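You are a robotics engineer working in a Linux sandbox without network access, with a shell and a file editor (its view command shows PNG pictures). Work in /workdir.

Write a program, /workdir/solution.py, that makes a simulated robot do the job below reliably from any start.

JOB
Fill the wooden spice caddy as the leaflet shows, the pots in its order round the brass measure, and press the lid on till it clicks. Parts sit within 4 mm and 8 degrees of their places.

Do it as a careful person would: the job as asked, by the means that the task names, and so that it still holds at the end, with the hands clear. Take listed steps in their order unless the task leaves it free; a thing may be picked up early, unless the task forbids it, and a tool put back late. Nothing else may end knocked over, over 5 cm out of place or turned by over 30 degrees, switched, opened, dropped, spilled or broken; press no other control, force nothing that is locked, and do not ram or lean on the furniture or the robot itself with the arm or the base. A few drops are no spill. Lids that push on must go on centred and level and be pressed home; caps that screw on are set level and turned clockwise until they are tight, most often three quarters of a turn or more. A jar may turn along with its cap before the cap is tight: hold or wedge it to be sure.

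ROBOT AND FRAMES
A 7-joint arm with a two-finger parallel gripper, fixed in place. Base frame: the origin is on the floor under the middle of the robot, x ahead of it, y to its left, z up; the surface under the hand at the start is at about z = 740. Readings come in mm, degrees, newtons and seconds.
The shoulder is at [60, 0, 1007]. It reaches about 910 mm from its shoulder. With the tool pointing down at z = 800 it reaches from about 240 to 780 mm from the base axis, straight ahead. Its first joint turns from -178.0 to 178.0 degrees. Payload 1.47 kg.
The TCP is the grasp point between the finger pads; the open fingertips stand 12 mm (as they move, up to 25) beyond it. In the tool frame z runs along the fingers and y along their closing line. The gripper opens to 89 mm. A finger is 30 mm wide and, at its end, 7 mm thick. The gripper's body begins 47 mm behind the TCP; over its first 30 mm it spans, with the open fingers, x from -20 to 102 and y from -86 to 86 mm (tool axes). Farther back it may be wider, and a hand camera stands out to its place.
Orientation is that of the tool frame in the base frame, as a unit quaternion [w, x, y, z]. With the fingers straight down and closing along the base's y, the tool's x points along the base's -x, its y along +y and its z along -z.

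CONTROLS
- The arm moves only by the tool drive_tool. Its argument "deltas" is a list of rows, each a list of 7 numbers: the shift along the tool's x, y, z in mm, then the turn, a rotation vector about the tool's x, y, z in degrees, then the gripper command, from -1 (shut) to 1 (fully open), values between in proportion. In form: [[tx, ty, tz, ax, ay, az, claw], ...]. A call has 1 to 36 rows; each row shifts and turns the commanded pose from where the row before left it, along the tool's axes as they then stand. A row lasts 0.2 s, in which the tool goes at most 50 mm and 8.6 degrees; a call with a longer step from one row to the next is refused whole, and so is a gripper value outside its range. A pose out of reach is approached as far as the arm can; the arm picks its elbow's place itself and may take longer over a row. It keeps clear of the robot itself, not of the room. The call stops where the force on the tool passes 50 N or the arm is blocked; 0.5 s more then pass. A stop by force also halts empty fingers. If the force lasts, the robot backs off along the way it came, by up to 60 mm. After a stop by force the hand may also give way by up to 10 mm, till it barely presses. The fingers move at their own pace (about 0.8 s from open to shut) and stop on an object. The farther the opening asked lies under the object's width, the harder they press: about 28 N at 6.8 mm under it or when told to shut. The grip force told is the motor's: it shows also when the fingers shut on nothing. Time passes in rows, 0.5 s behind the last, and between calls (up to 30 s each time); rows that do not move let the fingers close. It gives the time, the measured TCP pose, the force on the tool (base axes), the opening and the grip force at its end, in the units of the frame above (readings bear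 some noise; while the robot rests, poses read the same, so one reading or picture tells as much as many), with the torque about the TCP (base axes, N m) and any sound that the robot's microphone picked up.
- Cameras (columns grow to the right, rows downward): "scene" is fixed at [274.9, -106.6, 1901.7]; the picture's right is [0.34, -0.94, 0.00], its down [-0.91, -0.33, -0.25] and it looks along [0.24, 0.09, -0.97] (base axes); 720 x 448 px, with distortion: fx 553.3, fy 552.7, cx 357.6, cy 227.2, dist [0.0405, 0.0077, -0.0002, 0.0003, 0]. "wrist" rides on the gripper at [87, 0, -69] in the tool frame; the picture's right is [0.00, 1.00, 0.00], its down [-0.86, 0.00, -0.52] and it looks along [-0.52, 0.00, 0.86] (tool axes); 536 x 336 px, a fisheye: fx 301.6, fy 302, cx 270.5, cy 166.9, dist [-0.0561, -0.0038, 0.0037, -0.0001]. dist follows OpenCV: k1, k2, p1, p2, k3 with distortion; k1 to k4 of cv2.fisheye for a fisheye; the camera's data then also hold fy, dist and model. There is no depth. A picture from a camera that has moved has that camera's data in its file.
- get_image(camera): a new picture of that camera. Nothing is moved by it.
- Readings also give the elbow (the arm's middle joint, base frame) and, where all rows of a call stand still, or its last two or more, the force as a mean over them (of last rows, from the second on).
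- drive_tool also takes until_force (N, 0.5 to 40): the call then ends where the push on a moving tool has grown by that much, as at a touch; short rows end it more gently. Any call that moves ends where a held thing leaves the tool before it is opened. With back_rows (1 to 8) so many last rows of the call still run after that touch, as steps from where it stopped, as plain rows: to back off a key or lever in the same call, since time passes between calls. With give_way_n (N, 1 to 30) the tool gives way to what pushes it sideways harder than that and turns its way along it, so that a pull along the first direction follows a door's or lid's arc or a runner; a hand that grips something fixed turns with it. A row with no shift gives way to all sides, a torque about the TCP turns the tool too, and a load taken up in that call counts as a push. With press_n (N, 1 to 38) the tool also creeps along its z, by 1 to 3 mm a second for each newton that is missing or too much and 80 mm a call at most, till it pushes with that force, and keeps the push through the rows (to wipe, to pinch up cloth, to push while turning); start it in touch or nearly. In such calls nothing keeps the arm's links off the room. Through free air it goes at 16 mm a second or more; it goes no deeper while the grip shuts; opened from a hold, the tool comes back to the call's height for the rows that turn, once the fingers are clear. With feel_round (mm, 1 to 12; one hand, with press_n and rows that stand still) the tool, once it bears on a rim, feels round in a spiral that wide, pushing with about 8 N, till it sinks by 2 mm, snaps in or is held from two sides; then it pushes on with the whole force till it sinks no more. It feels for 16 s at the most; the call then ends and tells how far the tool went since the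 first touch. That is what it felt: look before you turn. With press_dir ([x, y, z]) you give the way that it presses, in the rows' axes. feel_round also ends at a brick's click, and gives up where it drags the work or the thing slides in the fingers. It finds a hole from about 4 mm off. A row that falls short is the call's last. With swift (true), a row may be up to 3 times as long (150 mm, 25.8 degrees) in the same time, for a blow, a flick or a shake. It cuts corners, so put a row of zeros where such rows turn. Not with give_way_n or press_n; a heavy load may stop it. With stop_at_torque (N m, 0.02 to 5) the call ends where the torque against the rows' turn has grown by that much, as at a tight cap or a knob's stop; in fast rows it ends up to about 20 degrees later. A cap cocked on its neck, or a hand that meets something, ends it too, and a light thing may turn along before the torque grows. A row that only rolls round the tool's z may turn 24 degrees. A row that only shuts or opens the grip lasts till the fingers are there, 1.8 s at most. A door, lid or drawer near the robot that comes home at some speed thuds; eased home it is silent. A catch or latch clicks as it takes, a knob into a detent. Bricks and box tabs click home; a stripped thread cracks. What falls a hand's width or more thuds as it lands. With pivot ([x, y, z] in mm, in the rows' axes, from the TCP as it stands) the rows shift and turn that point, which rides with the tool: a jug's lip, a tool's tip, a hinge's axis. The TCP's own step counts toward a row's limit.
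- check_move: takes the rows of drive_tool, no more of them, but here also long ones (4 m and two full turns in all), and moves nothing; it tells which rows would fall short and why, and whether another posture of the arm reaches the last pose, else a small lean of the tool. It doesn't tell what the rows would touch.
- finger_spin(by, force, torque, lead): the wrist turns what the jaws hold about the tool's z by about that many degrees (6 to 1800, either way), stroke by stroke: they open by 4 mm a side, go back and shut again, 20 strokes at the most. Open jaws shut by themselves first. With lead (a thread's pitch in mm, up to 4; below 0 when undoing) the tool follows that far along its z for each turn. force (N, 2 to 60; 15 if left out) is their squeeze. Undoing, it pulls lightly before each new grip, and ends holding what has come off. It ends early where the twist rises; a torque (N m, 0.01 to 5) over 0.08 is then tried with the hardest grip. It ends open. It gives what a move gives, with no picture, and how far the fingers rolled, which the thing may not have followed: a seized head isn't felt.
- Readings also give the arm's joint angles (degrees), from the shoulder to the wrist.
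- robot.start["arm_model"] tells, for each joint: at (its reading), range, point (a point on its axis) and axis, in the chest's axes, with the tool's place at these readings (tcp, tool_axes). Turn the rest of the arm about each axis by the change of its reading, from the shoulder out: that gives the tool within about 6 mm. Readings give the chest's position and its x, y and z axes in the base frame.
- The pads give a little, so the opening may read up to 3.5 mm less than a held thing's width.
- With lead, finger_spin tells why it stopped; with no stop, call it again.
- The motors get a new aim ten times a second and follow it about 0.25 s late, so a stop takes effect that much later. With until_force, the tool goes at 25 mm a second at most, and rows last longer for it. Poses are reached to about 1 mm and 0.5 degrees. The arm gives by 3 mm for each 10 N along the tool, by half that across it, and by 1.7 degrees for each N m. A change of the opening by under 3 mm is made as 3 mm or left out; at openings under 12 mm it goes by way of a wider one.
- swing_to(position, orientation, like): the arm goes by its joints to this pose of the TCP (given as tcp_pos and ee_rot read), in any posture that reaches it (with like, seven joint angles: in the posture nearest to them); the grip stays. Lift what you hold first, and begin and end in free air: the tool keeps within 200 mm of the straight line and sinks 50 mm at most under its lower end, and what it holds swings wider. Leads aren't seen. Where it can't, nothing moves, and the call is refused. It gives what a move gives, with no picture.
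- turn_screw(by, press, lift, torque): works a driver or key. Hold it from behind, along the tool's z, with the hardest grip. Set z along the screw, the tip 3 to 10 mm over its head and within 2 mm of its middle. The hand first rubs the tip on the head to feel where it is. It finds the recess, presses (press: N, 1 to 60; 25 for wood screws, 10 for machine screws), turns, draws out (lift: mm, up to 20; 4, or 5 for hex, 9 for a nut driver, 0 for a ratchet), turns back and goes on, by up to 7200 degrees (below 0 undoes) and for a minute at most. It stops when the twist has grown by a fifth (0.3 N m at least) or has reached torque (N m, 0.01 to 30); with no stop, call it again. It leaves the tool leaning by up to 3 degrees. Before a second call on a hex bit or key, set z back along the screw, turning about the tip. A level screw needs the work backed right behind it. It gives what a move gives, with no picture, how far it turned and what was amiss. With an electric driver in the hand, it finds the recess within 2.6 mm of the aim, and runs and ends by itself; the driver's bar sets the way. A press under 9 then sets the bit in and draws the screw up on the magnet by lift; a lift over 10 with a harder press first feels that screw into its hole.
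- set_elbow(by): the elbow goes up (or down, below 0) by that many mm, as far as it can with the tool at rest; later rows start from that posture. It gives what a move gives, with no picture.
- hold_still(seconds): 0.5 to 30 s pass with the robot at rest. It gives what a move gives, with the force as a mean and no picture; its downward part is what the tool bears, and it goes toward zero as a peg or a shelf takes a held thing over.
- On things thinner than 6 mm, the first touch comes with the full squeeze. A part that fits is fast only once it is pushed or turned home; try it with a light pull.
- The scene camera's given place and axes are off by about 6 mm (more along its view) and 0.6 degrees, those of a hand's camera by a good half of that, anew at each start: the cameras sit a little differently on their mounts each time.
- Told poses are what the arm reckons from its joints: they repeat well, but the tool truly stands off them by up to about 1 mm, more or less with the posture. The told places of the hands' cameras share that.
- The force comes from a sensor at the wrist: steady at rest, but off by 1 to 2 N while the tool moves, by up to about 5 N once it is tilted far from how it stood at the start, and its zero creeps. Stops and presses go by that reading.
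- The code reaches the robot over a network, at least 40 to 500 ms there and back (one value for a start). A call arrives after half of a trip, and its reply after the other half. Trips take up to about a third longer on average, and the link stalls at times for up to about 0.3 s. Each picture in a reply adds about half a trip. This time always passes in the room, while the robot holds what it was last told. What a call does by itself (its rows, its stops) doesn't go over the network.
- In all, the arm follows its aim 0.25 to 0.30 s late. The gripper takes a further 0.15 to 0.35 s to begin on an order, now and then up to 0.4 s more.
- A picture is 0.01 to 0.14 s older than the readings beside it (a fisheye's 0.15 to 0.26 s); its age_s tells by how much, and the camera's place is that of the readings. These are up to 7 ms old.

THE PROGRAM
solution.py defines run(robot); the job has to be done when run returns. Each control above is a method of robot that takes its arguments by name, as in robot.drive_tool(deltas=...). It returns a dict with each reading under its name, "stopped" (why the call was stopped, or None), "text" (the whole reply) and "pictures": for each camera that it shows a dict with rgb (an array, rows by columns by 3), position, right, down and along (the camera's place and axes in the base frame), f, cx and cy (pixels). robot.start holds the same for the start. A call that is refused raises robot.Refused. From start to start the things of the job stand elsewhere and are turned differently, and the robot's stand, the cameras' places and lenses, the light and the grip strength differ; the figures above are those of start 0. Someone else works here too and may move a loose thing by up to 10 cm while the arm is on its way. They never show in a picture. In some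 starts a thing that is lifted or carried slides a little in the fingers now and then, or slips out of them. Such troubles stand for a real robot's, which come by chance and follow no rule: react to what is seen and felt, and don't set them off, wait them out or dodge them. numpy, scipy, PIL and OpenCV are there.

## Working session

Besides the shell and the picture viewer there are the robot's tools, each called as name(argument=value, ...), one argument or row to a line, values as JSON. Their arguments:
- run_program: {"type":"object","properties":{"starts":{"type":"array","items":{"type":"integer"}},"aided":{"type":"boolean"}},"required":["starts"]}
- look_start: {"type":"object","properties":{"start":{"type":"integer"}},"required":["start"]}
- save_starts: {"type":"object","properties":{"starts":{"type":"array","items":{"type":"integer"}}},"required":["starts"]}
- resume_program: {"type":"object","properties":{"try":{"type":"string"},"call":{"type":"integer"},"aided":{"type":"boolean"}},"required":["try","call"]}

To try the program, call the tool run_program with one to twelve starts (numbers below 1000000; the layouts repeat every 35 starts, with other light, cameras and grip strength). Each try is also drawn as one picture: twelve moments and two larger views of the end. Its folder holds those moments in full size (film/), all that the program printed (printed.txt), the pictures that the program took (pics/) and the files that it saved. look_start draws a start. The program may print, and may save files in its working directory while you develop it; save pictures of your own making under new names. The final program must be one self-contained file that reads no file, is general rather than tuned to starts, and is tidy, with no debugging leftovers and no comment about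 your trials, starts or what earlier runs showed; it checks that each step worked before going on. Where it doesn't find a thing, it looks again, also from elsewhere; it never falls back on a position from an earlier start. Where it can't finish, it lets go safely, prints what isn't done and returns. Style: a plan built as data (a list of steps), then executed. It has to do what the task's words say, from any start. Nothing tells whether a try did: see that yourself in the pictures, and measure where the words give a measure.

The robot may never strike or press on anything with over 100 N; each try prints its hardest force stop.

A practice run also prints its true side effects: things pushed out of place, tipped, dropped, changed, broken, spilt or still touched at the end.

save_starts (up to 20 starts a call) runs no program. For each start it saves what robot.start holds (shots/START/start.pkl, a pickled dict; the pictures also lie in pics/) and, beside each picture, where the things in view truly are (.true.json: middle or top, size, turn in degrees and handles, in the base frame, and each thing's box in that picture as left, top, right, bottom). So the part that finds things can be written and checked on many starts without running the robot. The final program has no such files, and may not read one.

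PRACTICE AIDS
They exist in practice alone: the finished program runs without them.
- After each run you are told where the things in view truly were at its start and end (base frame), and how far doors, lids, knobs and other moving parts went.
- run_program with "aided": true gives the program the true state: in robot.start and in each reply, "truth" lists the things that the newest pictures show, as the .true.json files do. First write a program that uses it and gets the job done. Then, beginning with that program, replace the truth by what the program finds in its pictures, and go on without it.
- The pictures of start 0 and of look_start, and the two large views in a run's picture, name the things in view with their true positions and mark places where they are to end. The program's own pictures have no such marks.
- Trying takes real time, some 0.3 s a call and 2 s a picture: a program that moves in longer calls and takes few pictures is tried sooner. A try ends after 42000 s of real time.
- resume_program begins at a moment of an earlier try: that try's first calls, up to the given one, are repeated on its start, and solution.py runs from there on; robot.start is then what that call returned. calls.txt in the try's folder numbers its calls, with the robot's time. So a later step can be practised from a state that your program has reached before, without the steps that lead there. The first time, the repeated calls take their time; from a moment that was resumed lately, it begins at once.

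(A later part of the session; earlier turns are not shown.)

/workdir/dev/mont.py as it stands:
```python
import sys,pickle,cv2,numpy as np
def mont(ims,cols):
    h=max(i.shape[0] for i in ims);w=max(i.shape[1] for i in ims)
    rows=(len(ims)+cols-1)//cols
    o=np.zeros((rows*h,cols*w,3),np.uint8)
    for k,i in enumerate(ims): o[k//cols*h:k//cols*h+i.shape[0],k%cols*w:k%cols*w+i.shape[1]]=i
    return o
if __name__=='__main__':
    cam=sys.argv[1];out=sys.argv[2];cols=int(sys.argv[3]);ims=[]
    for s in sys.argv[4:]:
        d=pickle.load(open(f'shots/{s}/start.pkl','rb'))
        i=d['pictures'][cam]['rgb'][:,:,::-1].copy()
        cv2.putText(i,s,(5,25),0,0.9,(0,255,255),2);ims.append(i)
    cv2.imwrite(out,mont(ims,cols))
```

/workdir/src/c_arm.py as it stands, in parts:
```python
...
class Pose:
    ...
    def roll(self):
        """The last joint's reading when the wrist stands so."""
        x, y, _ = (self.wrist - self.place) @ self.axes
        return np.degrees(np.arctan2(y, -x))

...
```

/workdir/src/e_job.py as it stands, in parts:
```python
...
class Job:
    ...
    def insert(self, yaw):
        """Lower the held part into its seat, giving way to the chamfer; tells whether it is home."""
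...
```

```bash
cd /workdir; ls runs/023_start1053 runs/023_start1053/film; cat runs/023_start1053/printed.txt; tail -12 runs/023_start1053/calls.txt | cut -c1-260
cat > dev/ends.py <<'E'
# end truth copied from the run replies: caddy x y yaw | yellow red white green black beige brown measure lid (x y)
import numpy as np,sys
for l in open('/workdir/dev/ends.txt'):
    v=np.array(l.split(),float); c=v[1:3]; yaw=v[3]; P=v[4:].reshape(9,2)-c
    a0=yaw-90+360/7*np.arange(7); H=71.7*np.c_[np.cos(np.radians(a0)),np.sin(np.radians(a0))]
    k=np.linalg.norm(H-P[0],axis=1).argmin()
    e=np.r_[np.linalg.norm(P[:7]-np.roll(H,-k,0),axis=1),np.linalg.norm(P[7:],axis=1)]
    print(int(v[0]),'worst pot %.1f measure %.1f lid %.1f'%(e[:7].max(),e[7],e[8]))
E
cat > dev/ends.txt <<'E'
1050 646 -7 -86 574 -12 604 -67 667 -76 714 -33 709 29 656 64 598 46 646 -8 646 -7
1051 597 110 -90 526 111 552 55 613 41 662 78 663 141 615 180 554 167 598 110 598 110
1052 652 -1 -93 580 4 604 -54 664 -71 715 -34 717 28 670 70 609 59 651 0 652 -1
1053 700 -52 -97 629 -42 648 -102 706 -123 761 -90 768 -30 724 16 662 9 699 -52 700 -52
1054 675 20 -90 603 21 631 -35 691 -49 740 -10 740 53 691 91 630 77 675 21 675 21
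1055 694 7 -84 621 -1 655 -54 716 -62 761 -17 755 44 701 79 643 58 693 6 694 7
1056 675 70 -90 603 71 630 15 690 1 739 40 739 103 691 142 629 127 675 71 675 71
1057 615 -382 -91 543 -381 570 -438 630 -453 680 -415 680 -353 632 -312 571 -325 615 -382 615 -383
1058 639 8 -100 567 20 584 -40 641 -65 696 -36 707 27 666 73 603 70 638 7 639 7
1059 636 -326 -82 566 -336 600 -388 661 -394 704 -347 696 -287 642 -254 584 -277 635 -326 636 -326
1060 709 -34 -90 636 -33 664 -90 725 -104 774 -65 774 -3 725 36 664 23 710 -34 709 -34
1061 699 -236 -90 626 -235 652 -291 713 -305 764 -266 763 -204 714 -165 653 -178 697 -236 698 -236
E
python3 dev/ends.py
python3 - <<'E'
import cv2,glob,numpy as np,sys
sys.path.insert(0,'/workdir/dev')
from mont import mont
ims=[]
for d in sorted(glob.glob('/workdir/runs/023_*')):
    im=cv2.imread(d+'/film.png')[600:,640:]; im=cv2.resize(im,None,fx=.72,fy=.72,interpolation=cv2.INTER_AREA); cv2.putText(im,d[-4:],(5,280),0,0.8,(0,0,255),2); ims.append(im)
cv2.imwrite('/workdir/viz/a.png',mont(ims,4))
E
```

```text
runs/023_start1053:
calls.txt
film
film.png
pics
printed.txt
solution.py

runs/023_start1053/film:
00_0s.png
01_24s.png
02_53s.png
03_77s.png
04_101s.png
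05_122s.png
06_153s.png
07_180s.png
08_231s.png
09_287s.png
10_337s.png
11_410s.png
seat the measure: the fingers missed the measure
seat the measure: the measure stands differently than planned for
seat the beige pot: a move was stopped in row 5: the held thing left the tool
seat the yellow pot: a move was stopped in row 7: the held thing left the tool
The caddy is filled and its lid has clicked home.
211 391.9 s drive_tool
212 393.5 s drive_tool
213 393.6 s get_image
214 395.2 s drive_tool
215 397.0 s drive_tool
216 398.1 s drive_tool
217 400.1 s drive_tool
218 402.4 s drive_tool
219 404.2 s drive_tool
220 405.7 s drive_tool
221 407.6 s drive_tool
222 409.6 s drive_tool
1050 worst pot 1.6 measure 1.0 lid 0.0
1051 worst pot 2.0 measure 1.0 lid 1.0
1052 worst pot 2.6 measure 1.4 lid 0.0
1053 worst pot 1.4 measure 1.0 lid 0.0
1054 worst pot 1.9 measure 1.0 lid 1.0
1055 worst pot 1.8 measure 1.4 lid 0.0
1056 worst pot 2.1 measure 1.0 lid 1.0
1057 worst pot 1.2 measure 0.0 lid 1.0
1058 worst pot 2.5 measure 1.4 lid 1.0
1059 worst pot 1.1 measure 1.0 lid 0.0
1060 worst pot 1.6 measure 1.0 lid 0.0
1061 worst pot 2.5 measure 2.0 lid 1.0
```

View /workdir/viz/a.png

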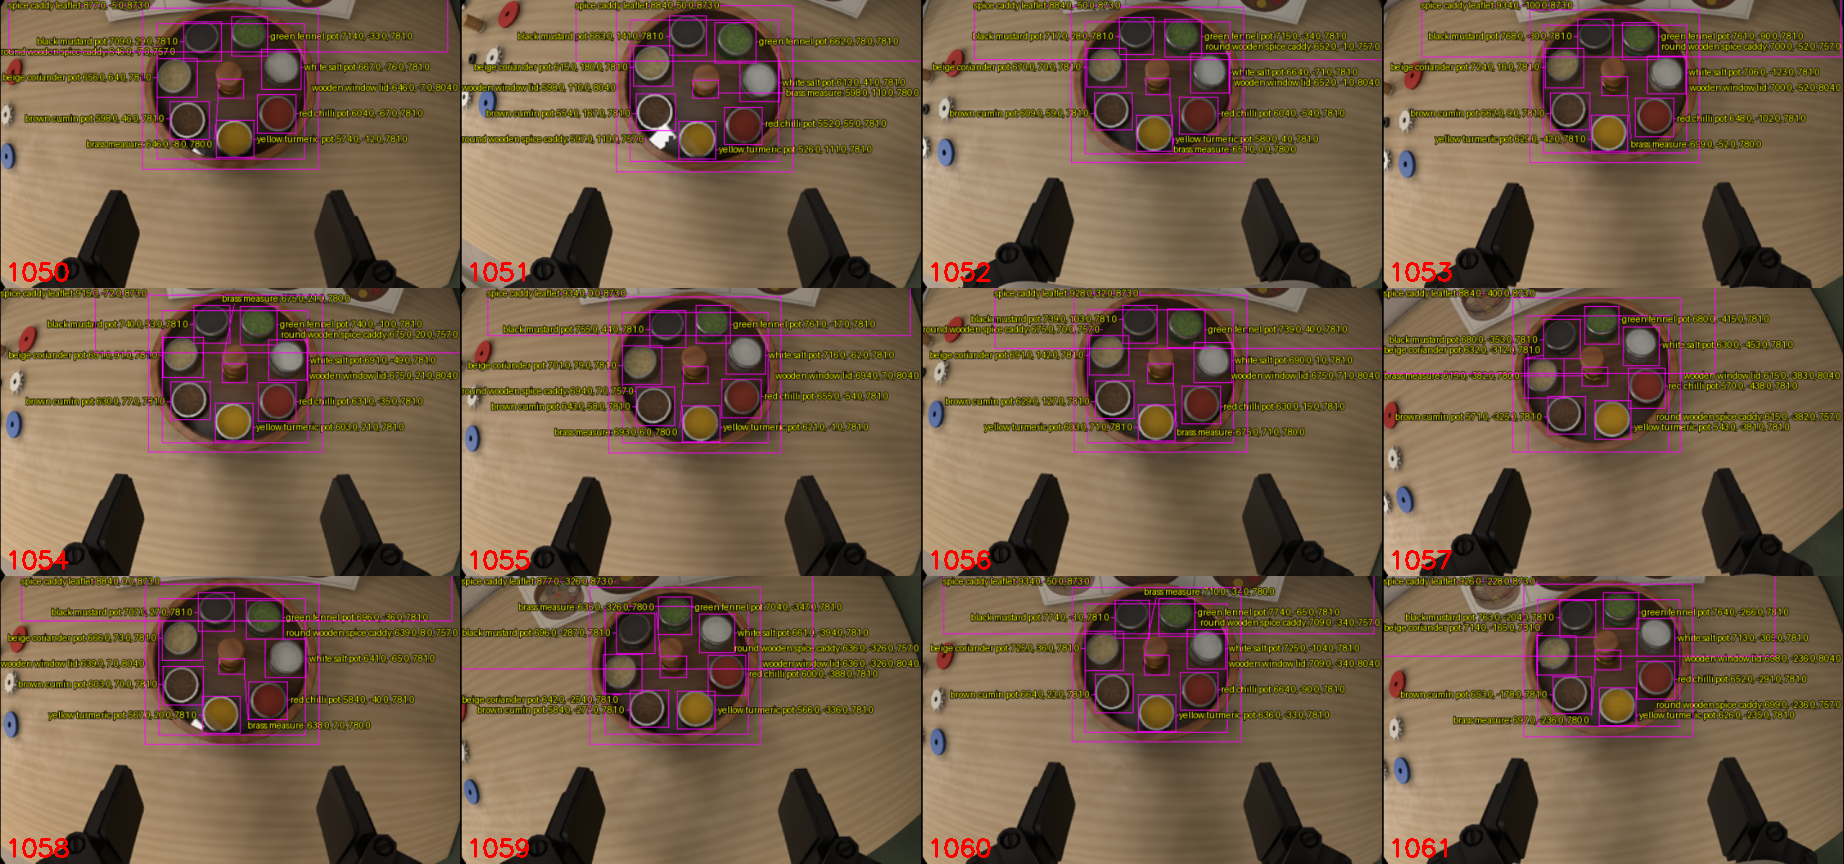

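run_program(
  starts=[1062,1063,1064,1065,1066,1067,1068,1069,1070,1071,1072,1073],
)

```text
start 1062: the program ran to its end; ended at 439 s after 236 calls; force stops 0; side effects: none; picture: runs/024_start1062/film.png
truly, at the start (base frame, mm): round wooden spice caddy middle [609.0, -13.0, 757.0], turned -89.0 degrees; yellow turmeric pot middle [642.0, 316.0, 761.0], turned 47.0 degrees; red chilli pot middle [528.0, 179.0, 761.0], turned 12.0 degrees; white salt pot middle [515.0, 309.0, 761.0], turned -93.0 degrees; green fennel pot middle [829.0, 281.0, 761.0], turned -163.0 degrees; black mustard pot middle [397.0, 87.0, 761.0], turned -136.0 degrees; beige coriander pot middle [599.0, 152.0, 761.0], turned 96.0 degrees; brown cumin pot middle [665.0, 233.0, 761.0], turned 152.0 degrees; brass measure middle [440.0, -150.0, 760.0], turned 50.0 degrees; wooden window lid middle [653.0, -315.0, 777.0], turned 85.0 degrees
truly, at the end (base frame, mm): round wooden spice caddy middle [609.0, -13.0, 757.0], turned -89.0 degrees; yellow turmeric pot middle [536.0, -14.0, 781.0], turned -53.0 degrees; red chilli pot middle [565.0, -69.0, 781.0], turned -16.0 degrees; white salt pot middle [625.0, -82.0, 781.0], turned -133.0 degrees; green fennel pot middle [675.0, -42.0, 781.0], turned 128.0 degrees; black mustard pot middle [672.0, 20.0, 781.0], turned -148.0 degrees; beige coriander pot middle [622.0, 58.0, 781.0], turned 86.0 degrees; brown cumin pot middle [562.0, 43.0, 781.0], turned 136.0 degrees; brass measure middle [607.0, -13.0, 780.0], turned 71.0 degrees; wooden window lid middle [609.0, -13.0, 804.0], turned 112.0 degrees; spice caddy leaflet middle [884.0, -50.0, 873.0], turned -90.0 degrees
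seat the measure: a move was stopped in row 11: the held thing left the tool
seat the white pot: a move was stopped in row 6: the held thing left the tool
The caddy is filled and its lid has clicked home.

start 1063: the program ran to its end; ended at 472 s after 224 calls; force stops 0; side effects: none; picture: runs/024_start1063/film.png
truly, at the start (base frame, mm): round wooden spice caddy middle [643.0, -15.0, 757.0], turned -87.0 degrees; yellow turmeric pot middle [549.0, 244.0, 761.0], turned 26.0 degrees; red chilli pot middle [443.0, 264.0, 761.0], turned 88.0 degrees; white salt pot middle [868.0, 309.0, 761.0], turned -54.0 degrees; green fennel pot middle [376.0, 340.0, 761.0], turned -78.0 degrees; black mustard pot middle [426.0, 102.0, 761.0], turned -60.0 degrees; beige coriander pot middle [639.0, 196.0, 761.0], turned 106.0 degrees; brown cumin pot middle [647.0, 326.0, 761.0], turned 42.0 degrees; brass measure middle [417.0, -40.0, 760.0], turned -6.0 degrees; wooden window lid middle [505.0, -332.0, 777.0], turned -46.0 degrees
truly, at the end (base frame, mm): round wooden spice caddy middle [643.0, -15.0, 757.0], turned -87.0 degrees; yellow turmeric pot middle [571.0, -18.0, 781.0], turned -73.0 degrees; red chilli pot middle [602.0, -72.0, 781.0], turned 41.0 degrees; white salt pot middle [663.0, -83.0, 781.0], turned -56.0 degrees; green fennel pot middle [710.0, -41.0, 781.0], turned -169.0 degrees; black mustard pot middle [707.0, 21.0, 781.0], turned -72.0 degrees; beige coriander pot middle [655.0, 57.0, 781.0], turned 90.0 degrees; brown cumin pot middle [594.0, 40.0, 781.0], turned 18.0 degrees; brass measure middle [642.0, -16.0, 780.0], turned -5.0 degrees; wooden window lid middle [643.0, -15.0, 804.0], turned -11.0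 degrees; spice caddy leaflet middle [877.0, -33.0, 873.0], turned -91.0 degrees
seat the white pot: a move was stopped in row 12: the held thing left the tool
The caddy is filled and its lid has clicked home.

start 1064: the program ran to its end; ended at 313 s after 178 calls; force stops 0; side effects: none; picture: runs/024_start1064/film.png
truly, at the start (base frame, mm): round wooden spice caddy middle [625.0, -306.0, 757.0], turned 90.0 degrees; yellow turmeric pot middle [648.0, -116.0, 761.0], turned 49.0 degrees; red chilli pot middle [564.0, -95.0, 761.0], turned -111.0 degrees; white salt pot middle [456.0, 8.0, 761.0], turned -137.0 degrees; green fennel pot middle [754.0, 16.0, 761.0], turned -67.0 degrees; black mustard pot middle [455.0, -151.0, 761.0], turned -17.0 degrees; beige coriander pot middle [659.0, 15.0, 761.0], turned -141.0 degrees; brown cumin pot middle [427.0, -249.0, 761.0], turned 25.0 degrees; brass measure middle [368.0, -336.0, 760.0], turned 85.0 degrees; wooden window lid middle [660.0, -584.0, 777.0], turned 89.0 degrees
truly, at the end (base frame, mm): round wooden spice caddy middle [625.0, -306.0, 757.0], turned 90.0 degrees; yellow turmeric pot middle [561.0, -338.0, 781.0], turned 12.0 degrees; red chilli pot middle [609.0, -376.0, 781.0], turned -129.0 degrees; white salt pot middle [671.0, -363.0, 781.0], turned 147.0 degrees; green fennel pot middle [696.0, -306.0, 781.0], turned -94.0 degrees; black mustard pot middle [669.0, -250.0, 781.0], turned -18.0 degrees; beige coriander pot middle [609.0, -236.0, 781.0], turned -166.0 degrees; brown cumin pot middle [560.0, -276.0, 781.0], turned 60.0 degrees; brass measure middle [625.0, -307.0, 780.0], turned 105.0 degrees; wooden window lid middle [625.0, -306.0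, 804.0], turned 105.0 degrees; spice caddy leaflet middle [884.0, -300.0, 873.0], turned -90.0 degrees
The caddy is filled and its lid has clicked home.

start 1065: the program ran to its end; ended at 355 s after 182 calls; force stops 0; side effects: none; picture: runs/024_start1065/film.png
truly, at the start (base frame, mm): round wooden spice caddy middle [637.0, -376.0, 757.0], turned -8.0 degrees; yellow turmeric pot middle [433.0, -149.0, 761.0], turned 35.0 degrees; red chilli pot middle [589.0, -47.0, 761.0], turned -80.0 degrees; white salt pot middle [727.0, -148.0, 761.0], turned -81.0 degrees; green fennel pot middle [819.0, -118.0, 761.0], turned 98.0 degrees; black mustard pot middle [410.0, -365.0, 761.0], turned 179.0 degrees; beige coriander pot middle [713.0, -49.0, 761.0], turned 29.0 degrees; brown cumin pot middle [439.0, -260.0, 761.0], turned -113.0 degrees; brass measure middle [329.0, -461.0, 760.0], turned -151.0 degrees; wooden window lid middle [611.0, -689.0, 777.0], turned 14.0 degrees
truly, at the end (base frame, mm): round wooden spice caddy middle [637.0, -376.0, 757.0], turned -8.0 degrees; yellow turmeric pot middle [568.0, -350.0, 781.0], turned -38.0 degrees; red chilli pot middle [574.0, -412.0, 781.0], turned -113.0 degrees; white salt pot middle [626.0, -447.0, 781.0], turned -91.0 degrees; green fennel pot middle [686.0, -428.0, 781.0], turned 33.0 degrees; black mustard pot middle [708.0, -370.0, 781.0], turned -165.0 degrees; beige coriander pot middle [676.0, -316.0, 781.0], turned 6.0 degrees; brown cumin pot middle [614.0, -307.0, 781.0], turned -108.0 degrees; brass measure middle [636.0, -376.0, 780.0], turned -124.0 degrees; wooden window lid middle [637.0, -376.0, 804.0], turned 32.0 degrees; spice caddy leaflet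 middle [873.0, -415.0, 873.0], turned -90.0 degrees
The caddy is filled and its lid has clicked home.

start 1066: the program ran to its end; ended at 406 s after 184 calls; force stops 0; side effects: none; picture: runs/024_start1066/film.png
truly, at the start (base frame, mm): round wooden spice caddy middle [374.0, -2.0, 757.0], turned 93.0 degrees; yellow turmeric pot middle [866.0, 183.0, 761.0], turned 60.0 degrees; red chilli pot middle [704.0, 35.0, 761.0], turned -92.0 degrees; white salt pot middle [772.0, 225.0, 761.0], turned -91.0 degrees; green fennel pot middle [588.0, 233.0, 761.0], turned -170.0 degrees; black mustard pot middle [502.0, 183.0, 761.0], turned -108.0 degrees; beige coriander pot middle [630.0, 41.0, 761.0], turned 42.0 degrees; brown cumin pot middle [645.0, -77.0, 761.0], turned -62.0 degrees; brass measure middle [529.0, -51.0, 760.0], turned 177.0 degrees; wooden window lid middle [527.0, -311.0, 777.0], turned -54.0 degrees
truly, at the end (base frame, mm): round wooden spice caddy middle [374.0, -2.0, 757.0], turned 93.0 degrees; yellow turmeric pot middle [308.0, 26.0, 781.0], turned 153.0 degrees; red chilli pot middle [310.0, -37.0, 781.0], turned -148.0 degrees; white salt pot middle [361.0, -74.0, 781.0], turned -122.0 degrees; green fennel pot middle [421.0, -57.0, 781.0], turned -167.0 degrees; black mustard pot middle [446.0, 1.0, 781.0], turned -151.0 degrees; beige coriander pot middle [416.0, 56.0, 781.0], turned 47.0 degrees; brown cumin pot middle [355.0, 67.0, 781.0], turned -42.0 degrees; brass measure middle [374.0, -3.0, 780.0], turned -179.0 degrees; wooden window lid middle [374.0, -3.0, 804.0], turned -21.0 degrees
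The caddy is filled and its lid has clicked home.

start 1067: the program ran to its end; ended at 331 s after 178 calls; force stops 0; side effects: none; picture: runs/024_start1067/film.png
truly, at the start (base frame, mm): round wooden spice caddy middle [620.0, 58.0, 757.0], turned -89.0 degrees; yellow turmeric pot middle [386.0, 40.0, 761.0], turned 159.0 degrees; red chilli pot middle [479.0, 298.0, 761.0], turned 89.0 degrees; white salt pot middle [833.0, 316.0, 761.0], turned -50.0 degrees; green fennel pot middle [701.0, 245.0, 761.0], turned -60.0 degrees; black mustard pot middle [599.0, 232.0, 761.0], turned -100.0 degrees; beige coriander pot middle [398.0, 199.0, 761.0], turned -138.0 degrees; brown cumin pot middle [642.0, 318.0, 761.0], turned -94.0 degrees; brass measure middle [505.0, -124.0, 760.0], turned 108.0 degrees; wooden window lid middle [659.0, -230.0, 777.0], turned 91.0 degrees; blue guide ring middle [545.0, 480.0, 745.0], turned -134.0 degrees
truly, at the end (base frame, mm): round wooden spice caddy middle [620.0, 58.0, 757.0], turned -89.0 degrees; yellow turmeric pot middle [547.0, 56.0, 781.0], turned -131.0 degrees; red chilli pot middle [574.0, 0.0, 781.0], turned 54.0 degrees; white salt pot middle [636.0, -12.0, 781.0], turned -74.0 degrees; green fennel pot middle [685.0, 27.0, 781.0], turned -128.0 degrees; black mustard pot middle [683.0, 90.0, 781.0], turned -120.0 degrees; beige coriander pot middle [634.0, 127.0, 781.0], turned -156.0 degrees; brown cumin pot middle [573.0, 113.0, 781.0], turned -110.0 degrees; brass measure middle [619.0, 57.0, 780.0], turned 130.0 degrees; wooden window lid middle [619.0, 57.0, 804.0], turned 118.0 degrees; spice caddy leaflet middle [884.0, 0.0, 873.0], turned -90.0 degrees
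The caddy is filled and its lid has clicked home.

start 1068: the program ran to its end; ended at 419 s after 225 calls; force stops 0; side effects: none; picture: runs/024_start1068/film.png
truly, at the start (base frame, mm): round wooden spice caddy middle [625.0, 20.0, 757.0], turned -90.0 degrees; yellow turmeric pot middle [478.0, 354.0, 761.0], turned 87.0 degrees; red chilli pot middle [455.0, 101.0, 761.0], turned 86.0 degrees; white salt pot middle [636.0, 224.0, 761.0], turned 56.0 degrees; green fennel pot middle [741.0, 228.0, 761.0], turned -104.0 degrees; black mustard pot middle [436.0, 284.0, 761.0], turned -6.0 degrees; beige coriander pot middle [519.0, 252.0, 761.0], turned 40.0 degrees; brown cumin pot middle [848.0, 273.0, 761.0], turned 48.0 degrees; brass measure middle [438.0, -92.0, 760.0], turned 61.0 degrees; wooden window lid middle [659.0, -227.0, 777.0], turned 90.0 degrees; blue guide ring middle [545.0, 480.0, 745.0], turned -134.0 degrees; white studded wheel middle [635.0, 480.0, 747.0], turned 141.0 degrees; white studded wheel middle [555.0, 570.0, 747.0], turned 107.0 degrees
truly, at the end (base frame, mm): round wooden spice caddy middle [625.0, 20.0, 757.0], turned -90.0 degrees; yellow turmeric pot middle [552.0, 21.0, 781.0], turned 124.0 degrees; red chilli pot middle [579.0, -36.0, 781.0], turned 58.0 degrees; white salt pot middle [640.0, -49.0, 781.0], turned 35.0 degrees; green fennel pot middle [690.0, -10.0, 781.0], turned -173.0 degrees; black mustard pot middle [689.0, 52.0, 781.0], turned -43.0 degrees; beige coriander pot middle [640.0, 91.0, 781.0], turned 20.0 degrees; brown cumin pot middle [580.0, 78.0, 781.0], turned -45.0 degrees; brass measure middle [624.0, 21.0, 780.0], turned 75.0 degrees; wooden window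 lid middle [625.0, 21.0, 804.0], turned 113.0 degrees; spice caddy leaflet middle [884.0, 0.0, 873.0], turned -90.0 degrees
seat the brown pot: a move was stopped in row 7: the held thing left the tool
seat the red pot: the fingers missed the red pot
seat the red pot: the red pot stands differently than planned for
The caddy is filled and its lid has clicked home.

start 1069: the program ran to its end; ended at 441 s after 240 calls; force stops 0; side effects: none; picture: runs/024_start1069/film.png
truly, at the start (base frame, mm): round wooden spice caddy middle [682.0, -222.0, 757.0], turned -175.0 degrees; yellow turmeric pot middle [430.0, 30.0, 761.0], turned 0.0 degrees; red chilli pot middle [506.0, -183.0, 761.0], turned -108.0 degrees; white salt pot middle [740.0, 143.0, 761.0], turned 52.0 degrees; green fennel pot middle [888.0, 52.0, 761.0], turned 53.0 degrees; black mustard pot middle [553.0, 1.0, 761.0], turned 95.0 degrees; beige coriander pot middle [675.0, -53.0, 761.0], turned -4.0 degrees; brown cumin pot middle [510.0, 78.0, 761.0], turned -63.0 degrees; brass measure middle [475.0, -439.0, 760.0], turned -132.0 degrees; wooden window lid middle [694.0, -562.0, 777.0], turned 8.0 degrees; blue guide ring middle [595.0, 230.0, 745.0], turned -134.0 degrees; white studded wheel middle [605.0, 320.0, 747.0], turned 107.0 degrees; white studded wheel middle [685.0, 230.0, 747.0], turned 141.0 degrees
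truly, at the end (base frame, mm): round wooden spice caddy middle [682.0, -222.0, 757.0], turned -175.0 degrees; yellow turmeric pot middle [614.0, -245.0, 781.0], turned -52.0 degrees; red chilli pot middle [657.0, -289.0, 781.0], turned -111.0 degrees; white salt pot middle [719.0, -284.0, 781.0], turned -27.0 degrees; green fennel pot middle [753.0, -231.0, 781.0], turned 16.0 degrees; black mustard pot middle [734.0, -171.0, 781.0], turned 81.0 degrees; beige coriander pot middle [675.0, -150.0, 781.0], turned -13.0 degrees; brown cumin pot middle [622.0, -182.0, 781.0], turned -81.0 degrees; brass measure middle [682.0, -223.0, 780.0], turned -105.0 degrees; wooden window lid middle [682.0, -222.0, 804.0], turned 30.0 degrees; spice caddy leaflet middle [934.0, -250.0, 873.0], turned -90.0 degrees
seat the white pot: a move was stopped in row 11: the held thing left the tool
seat the yellow pot: the fingers missed the yellow pot
seat the yellow pot: the yellow pot stands differently than planned for
The caddy is filled and its lid has clicked home.

start 1070: the program ran to its end; ended at 356 s after 199 calls; force stops 0; side effects: none; picture: runs/024_start1070/film.png
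truly, at the start (base frame, mm): round wooden spice caddy middle [687.0, -45.0, 757.0], turned -95.0 degrees; yellow turmeric pot middle [656.0, 149.0, 761.0], turned -69.0 degrees; red chilli pot middle [488.0, 53.0, 761.0], turned -144.0 degrees; white salt pot middle [713.0, 317.0, 761.0], turned -31.0 degrees; green fennel pot middle [743.0, 165.0, 761.0], turned -90.0 degrees; black mustard pot middle [470.0, 259.0, 761.0], turned 103.0 degrees; beige coriander pot middle [559.0, 208.0, 761.0], turned 109.0 degrees; brown cumin pot middle [900.0, 217.0, 761.0], turned 88.0 degrees; brass measure middle [480.0, -181.0, 760.0], turned 151.0 degrees; wooden window lid middle [667.0, -356.0, 777.0], turned -66.0 degrees
truly, at the end (base frame, mm): round wooden spice caddy middle [687.0, -45.0, 757.0], turned -95.0 degrees; yellow turmeric pot middle [614.0, -37.0, 781.0], turned -162.0 degrees; red chilli pot middle [636.0, -96.0, 781.0], turned -160.0 degrees; white salt pot middle [696.0, -115.0, 781.0], turned -62.0 degrees; green fennel pot middle [749.0, -81.0, 781.0], turned -160.0 degrees; black mustard pot middle [754.0, -19.0, 781.0], turned 64.0 degrees; beige coriander pot middle [709.0, 25.0, 781.0], turned 88.0 degrees; brown cumin pot middle [646.0, 16.0, 781.0], turned 95.0 degrees; brass measure middle [686.0, -44.0, 780.0], turned 178.0 degrees; wooden window lid middle [687.0, -45.0, 803.0], turned -39.0 degrees; spice caddy leaflet middle [934.0, -50.0, 873.0], turned -90.0 degrees
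seat the measure: the fingers missed the measure
seat the measure: the measure is not where it was seen
The caddy is filled and its lid has clicked home.

start 1071: the program ran to its end; ended at 329 s after 178 calls; force stops 0; side effects: none; picture: runs/024_start1071/film.png
truly, at the start (base frame, mm): round wooden spice caddy middle [611.0, -405.0, 757.0], turned -88.0 degrees; yellow turmeric pot middle [513.0, -174.0, 761.0], turned 5.0 degrees; red chilli pot middle [416.0, -225.0, 761.0], turned -132.0 degrees; white salt pot middle [674.0, -214.0, 761.0], turned 59.0 degrees; green fennel pot middle [692.0, -9.0, 761.0], turned -162.0 degrees; black mustard pot middle [568.0, -33.0, 761.0], turned 2.0 degrees; beige coriander pot middle [823.0, -49.0, 761.0], turned -58.0 degrees; brown cumin pot middle [656.0, -123.0, 761.0], turned -13.0 degrees; brass measure middle [364.0, -507.0, 760.0], turned -106.0 degrees; wooden window lid middle [654.0, -654.0, 777.0], turned 91.0 degrees
truly, at the end (base frame, mm): round wooden spice caddy middle [611.0, -405.0, 757.0], turned -88.0 degrees; yellow turmeric pot middle [538.0, -407.0, 781.0], turned -49.0 degrees; red chilli pot middle [567.0, -463.0, 781.0], turned -142.0 degrees; white salt pot middle [628.0, -474.0, 781.0], turned 79.0 degrees; green fennel pot middle [676.0, -434.0, 781.0], turned 149.0 degrees; black mustard pot middle [674.0, -371.0, 781.0], turned -25.0 degrees; beige coriander pot middle [624.0, -334.0, 781.0], turned -85.0 degrees; brown cumin pot middle [563.0, -351.0, 781.0], turned -26.0 degrees; brass measure middle [610.0, -406.0, 780.0], turned -84.0 degrees; wooden window lid middle [610.0, -405.0, 804.0], turned 103.0 degrees; spice caddy leaflet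 middle [884.0, -400.0, 873.0], turned -90.0 degrees
The caddy is filled and its lid has clicked home.

start 1072: the program ran to its end; ended at 338 s after 178 calls; force stops 0; side effects: none; picture: runs/024_start1072/film.png
truly, at the start (base frame, mm): round wooden spice caddy middle [693.0, -97.0, 757.0], turned -90.0 degrees; yellow turmeric pot middle [780.0, 180.0, 761.0], turned 24.0 degrees; red chilli pot middle [544.0, 88.0, 761.0], turned 79.0 degrees; white salt pot middle [589.0, 194.0, 761.0], turned -75.0 degrees; green fennel pot middle [908.0, 132.0, 761.0], turned 180.0 degrees; black mustard pot middle [678.0, 111.0, 761.0], turned 36.0 degrees; beige coriander pot middle [394.0, -9.0, 761.0], turned -62.0 degrees; brown cumin pot middle [683.0, 259.0, 761.0], turned 150.0 degrees; brass measure middle [515.0, 10.0, 760.0], turned 3.0 degrees; wooden window lid middle [624.0, -422.0, 777.0], turned -147.0 degrees
truly, at the end (base frame, mm): round wooden spice caddy middle [693.0, -97.0, 757.0], turned -90.0 degrees; yellow turmeric pot middle [622.0, -97.0, 781.0], turned -70.0 degrees; red chilli pot middle [649.0, -153.0, 781.0], turned 53.0 degrees; white salt pot middle [710.0, -167.0, 781.0], turned -94.0 degrees; green fennel pot middle [759.0, -127.0, 781.0], turned 146.0 degrees; black mustard pot middle [757.0, -66.0, 781.0], turned 21.0 degrees; beige coriander pot middle [708.0, -27.0, 781.0], turned -63.0 degrees; brown cumin pot middle [649.0, -41.0, 781.0], turned 124.0 degrees; brass measure middle [694.0, -98.0, 780.0], turned -8.0 degrees; wooden window lid middle [693.0, -97.0, 804.0], turned -119.0 degrees; spice caddy leaflet middle [930.0, -146.0, 873.0], turned -90.0 degrees
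The caddy is filled and its lid has clicked home.

start 1073: the program ran to its end; ended at 293 s after 164 calls; force stops 0; side effects: none; picture: runs/024_start1073/film.png
truly, at the start (base frame, mm): round wooden spice caddy middle [582.0, 9.0, 757.0], turned -88.0 degrees; yellow turmeric pot middle [649.0, 330.0, 761.0], turned -64.0 degrees; red chilli pot middle [415.0, 322.0, 761.0], turned 78.0 degrees; white salt pot middle [732.0, 376.0, 761.0], turned 45.0 degrees; green fennel pot middle [365.0, 96.0, 761.0], turned 95.0 degrees; black mustard pot middle [567.0, 387.0, 761.0], turned -131.0 degrees; beige coriander pot middle [655.0, 207.0, 761.0], turned -116.0 degrees; brown cumin pot middle [755.0, 294.0, 761.0], turned 11.0 degrees; brass measure middle [466.0, -169.0, 760.0], turned 142.0 degrees; wooden window lid middle [665.0, -245.0, 777.0], turned 90.0 degrees
truly, at the end (base frame, mm): round wooden spice caddy middle [582.0, 9.0, 757.0], turned -88.0 degrees; yellow turmeric pot middle [509.0, 7.0, 781.0], turned -168.0 degrees; red chilli pot middle [539.0, -48.0, 781.0], turned 30.0 degrees; white salt pot middle [601.0, -60.0, 781.0], turned 15.0 degrees; green fennel pot middle [648.0, -19.0, 781.0], turned 31.0 degrees; black mustard pot middle [645.0, 43.0, 781.0], turned -165.0 degrees; beige coriander pot middle [595.0, 80.0, 781.0], turned -126.0 degrees; brown cumin pot middle [534.0, 65.0, 781.0], turned -5.0 degrees; brass measure middle [581.0, 8.0, 780.0], turned 166.0 degrees; wooden window lid middle [582.0, 9.0, 803.0], turned 113.0 degrees; spice caddy leaflet middle [884.0, 0.0, 873.0], turned -90.0 degrees
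The caddy is filled and its lid has clicked home.
```

```bash
cd /workdir; cat >> dev/ends.txt <<'E'
1062 609 -13 -89 536 -14 565 -69 625 -82 675 -42 672 20 622 58 562 43 607 -13 609 -13
1063 643 -15 -87 571 -18 602 -72 663 -83 710 -41 707 21 655 57 594 40 642 -16 643 -15
1064 625 -306 90 561 -338 609 -376 671 -363 696 -306 669 -250 609 -236 560 -276 625 -307 625 -306
1065 637 -376 -8 568 -350 574 -412 626 -447 686 -428 708 -370 676 -316 614 -307 636 -376 637 -376
1066 374 -2 93 308 26 310 -37 361 -74 421 -57 446 1 416 56 355 67 374 -3 374 -3
1067 620 58 -89 547 56 574 0 636 -12 685 27 683 90 634 127 573 113 619 57 619 57
1068 625 20 -90 552 21 579 -36 640 -49 690 -10 689 52 640 91 580 78 624 21 625 21
1069 682 -222 -175 614 -245 657 -289 719 -284 753 -231 734 -171 675 -150 622 -182 682 -223 682 -222
1070 687 -45 -95 614 -37 636 -96 696 -115 749 -81 754 -19 709 25 646 16 686 -44 687 -45
1071 611 -405 -88 538 -407 567 -463 628 -474 676 -434 674 -371 624 -334 563 -351 610 -406 610 -405
1072 693 -97 -90 622 -97 649 -153 710 -167 759 -127 757 -66 708 -27 649 -41 694 -98 693 -97
1073 582 9 -88 509 7 539 -48 601 -60 648 -19 645 43 595 80 534 65 581 8 582 9
E
python3 dev/ends.py | tail -12
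```

```text
1062 worst pot 1.9 measure 2.0 lid 0.0
1063 worst pot 2.0 measure 1.4 lid 0.0
1064 worst pot 1.6 measure 1.0 lid 0.0
1065 worst pot 2.1 measure 1.0 lid 0.0
1066 worst pot 1.5 measure 1.0 lid 1.0
1067 worst pot 2.6 measure 1.4 lid 1.4
1068 worst pot 2.0 measure 1.4 lid 1.0
1069 worst pot 1.6 measure 1.0 lid 0.0
1070 worst pot 2.4 measure 1.4 lid 0.0
1071 worst pot 1.4 measure 1.4 lid 1.0
1072 worst pot 1.8 measure 1.4 lid 0.0
1073 worst pot 2.1 measure 1.4 lid 0.0
```

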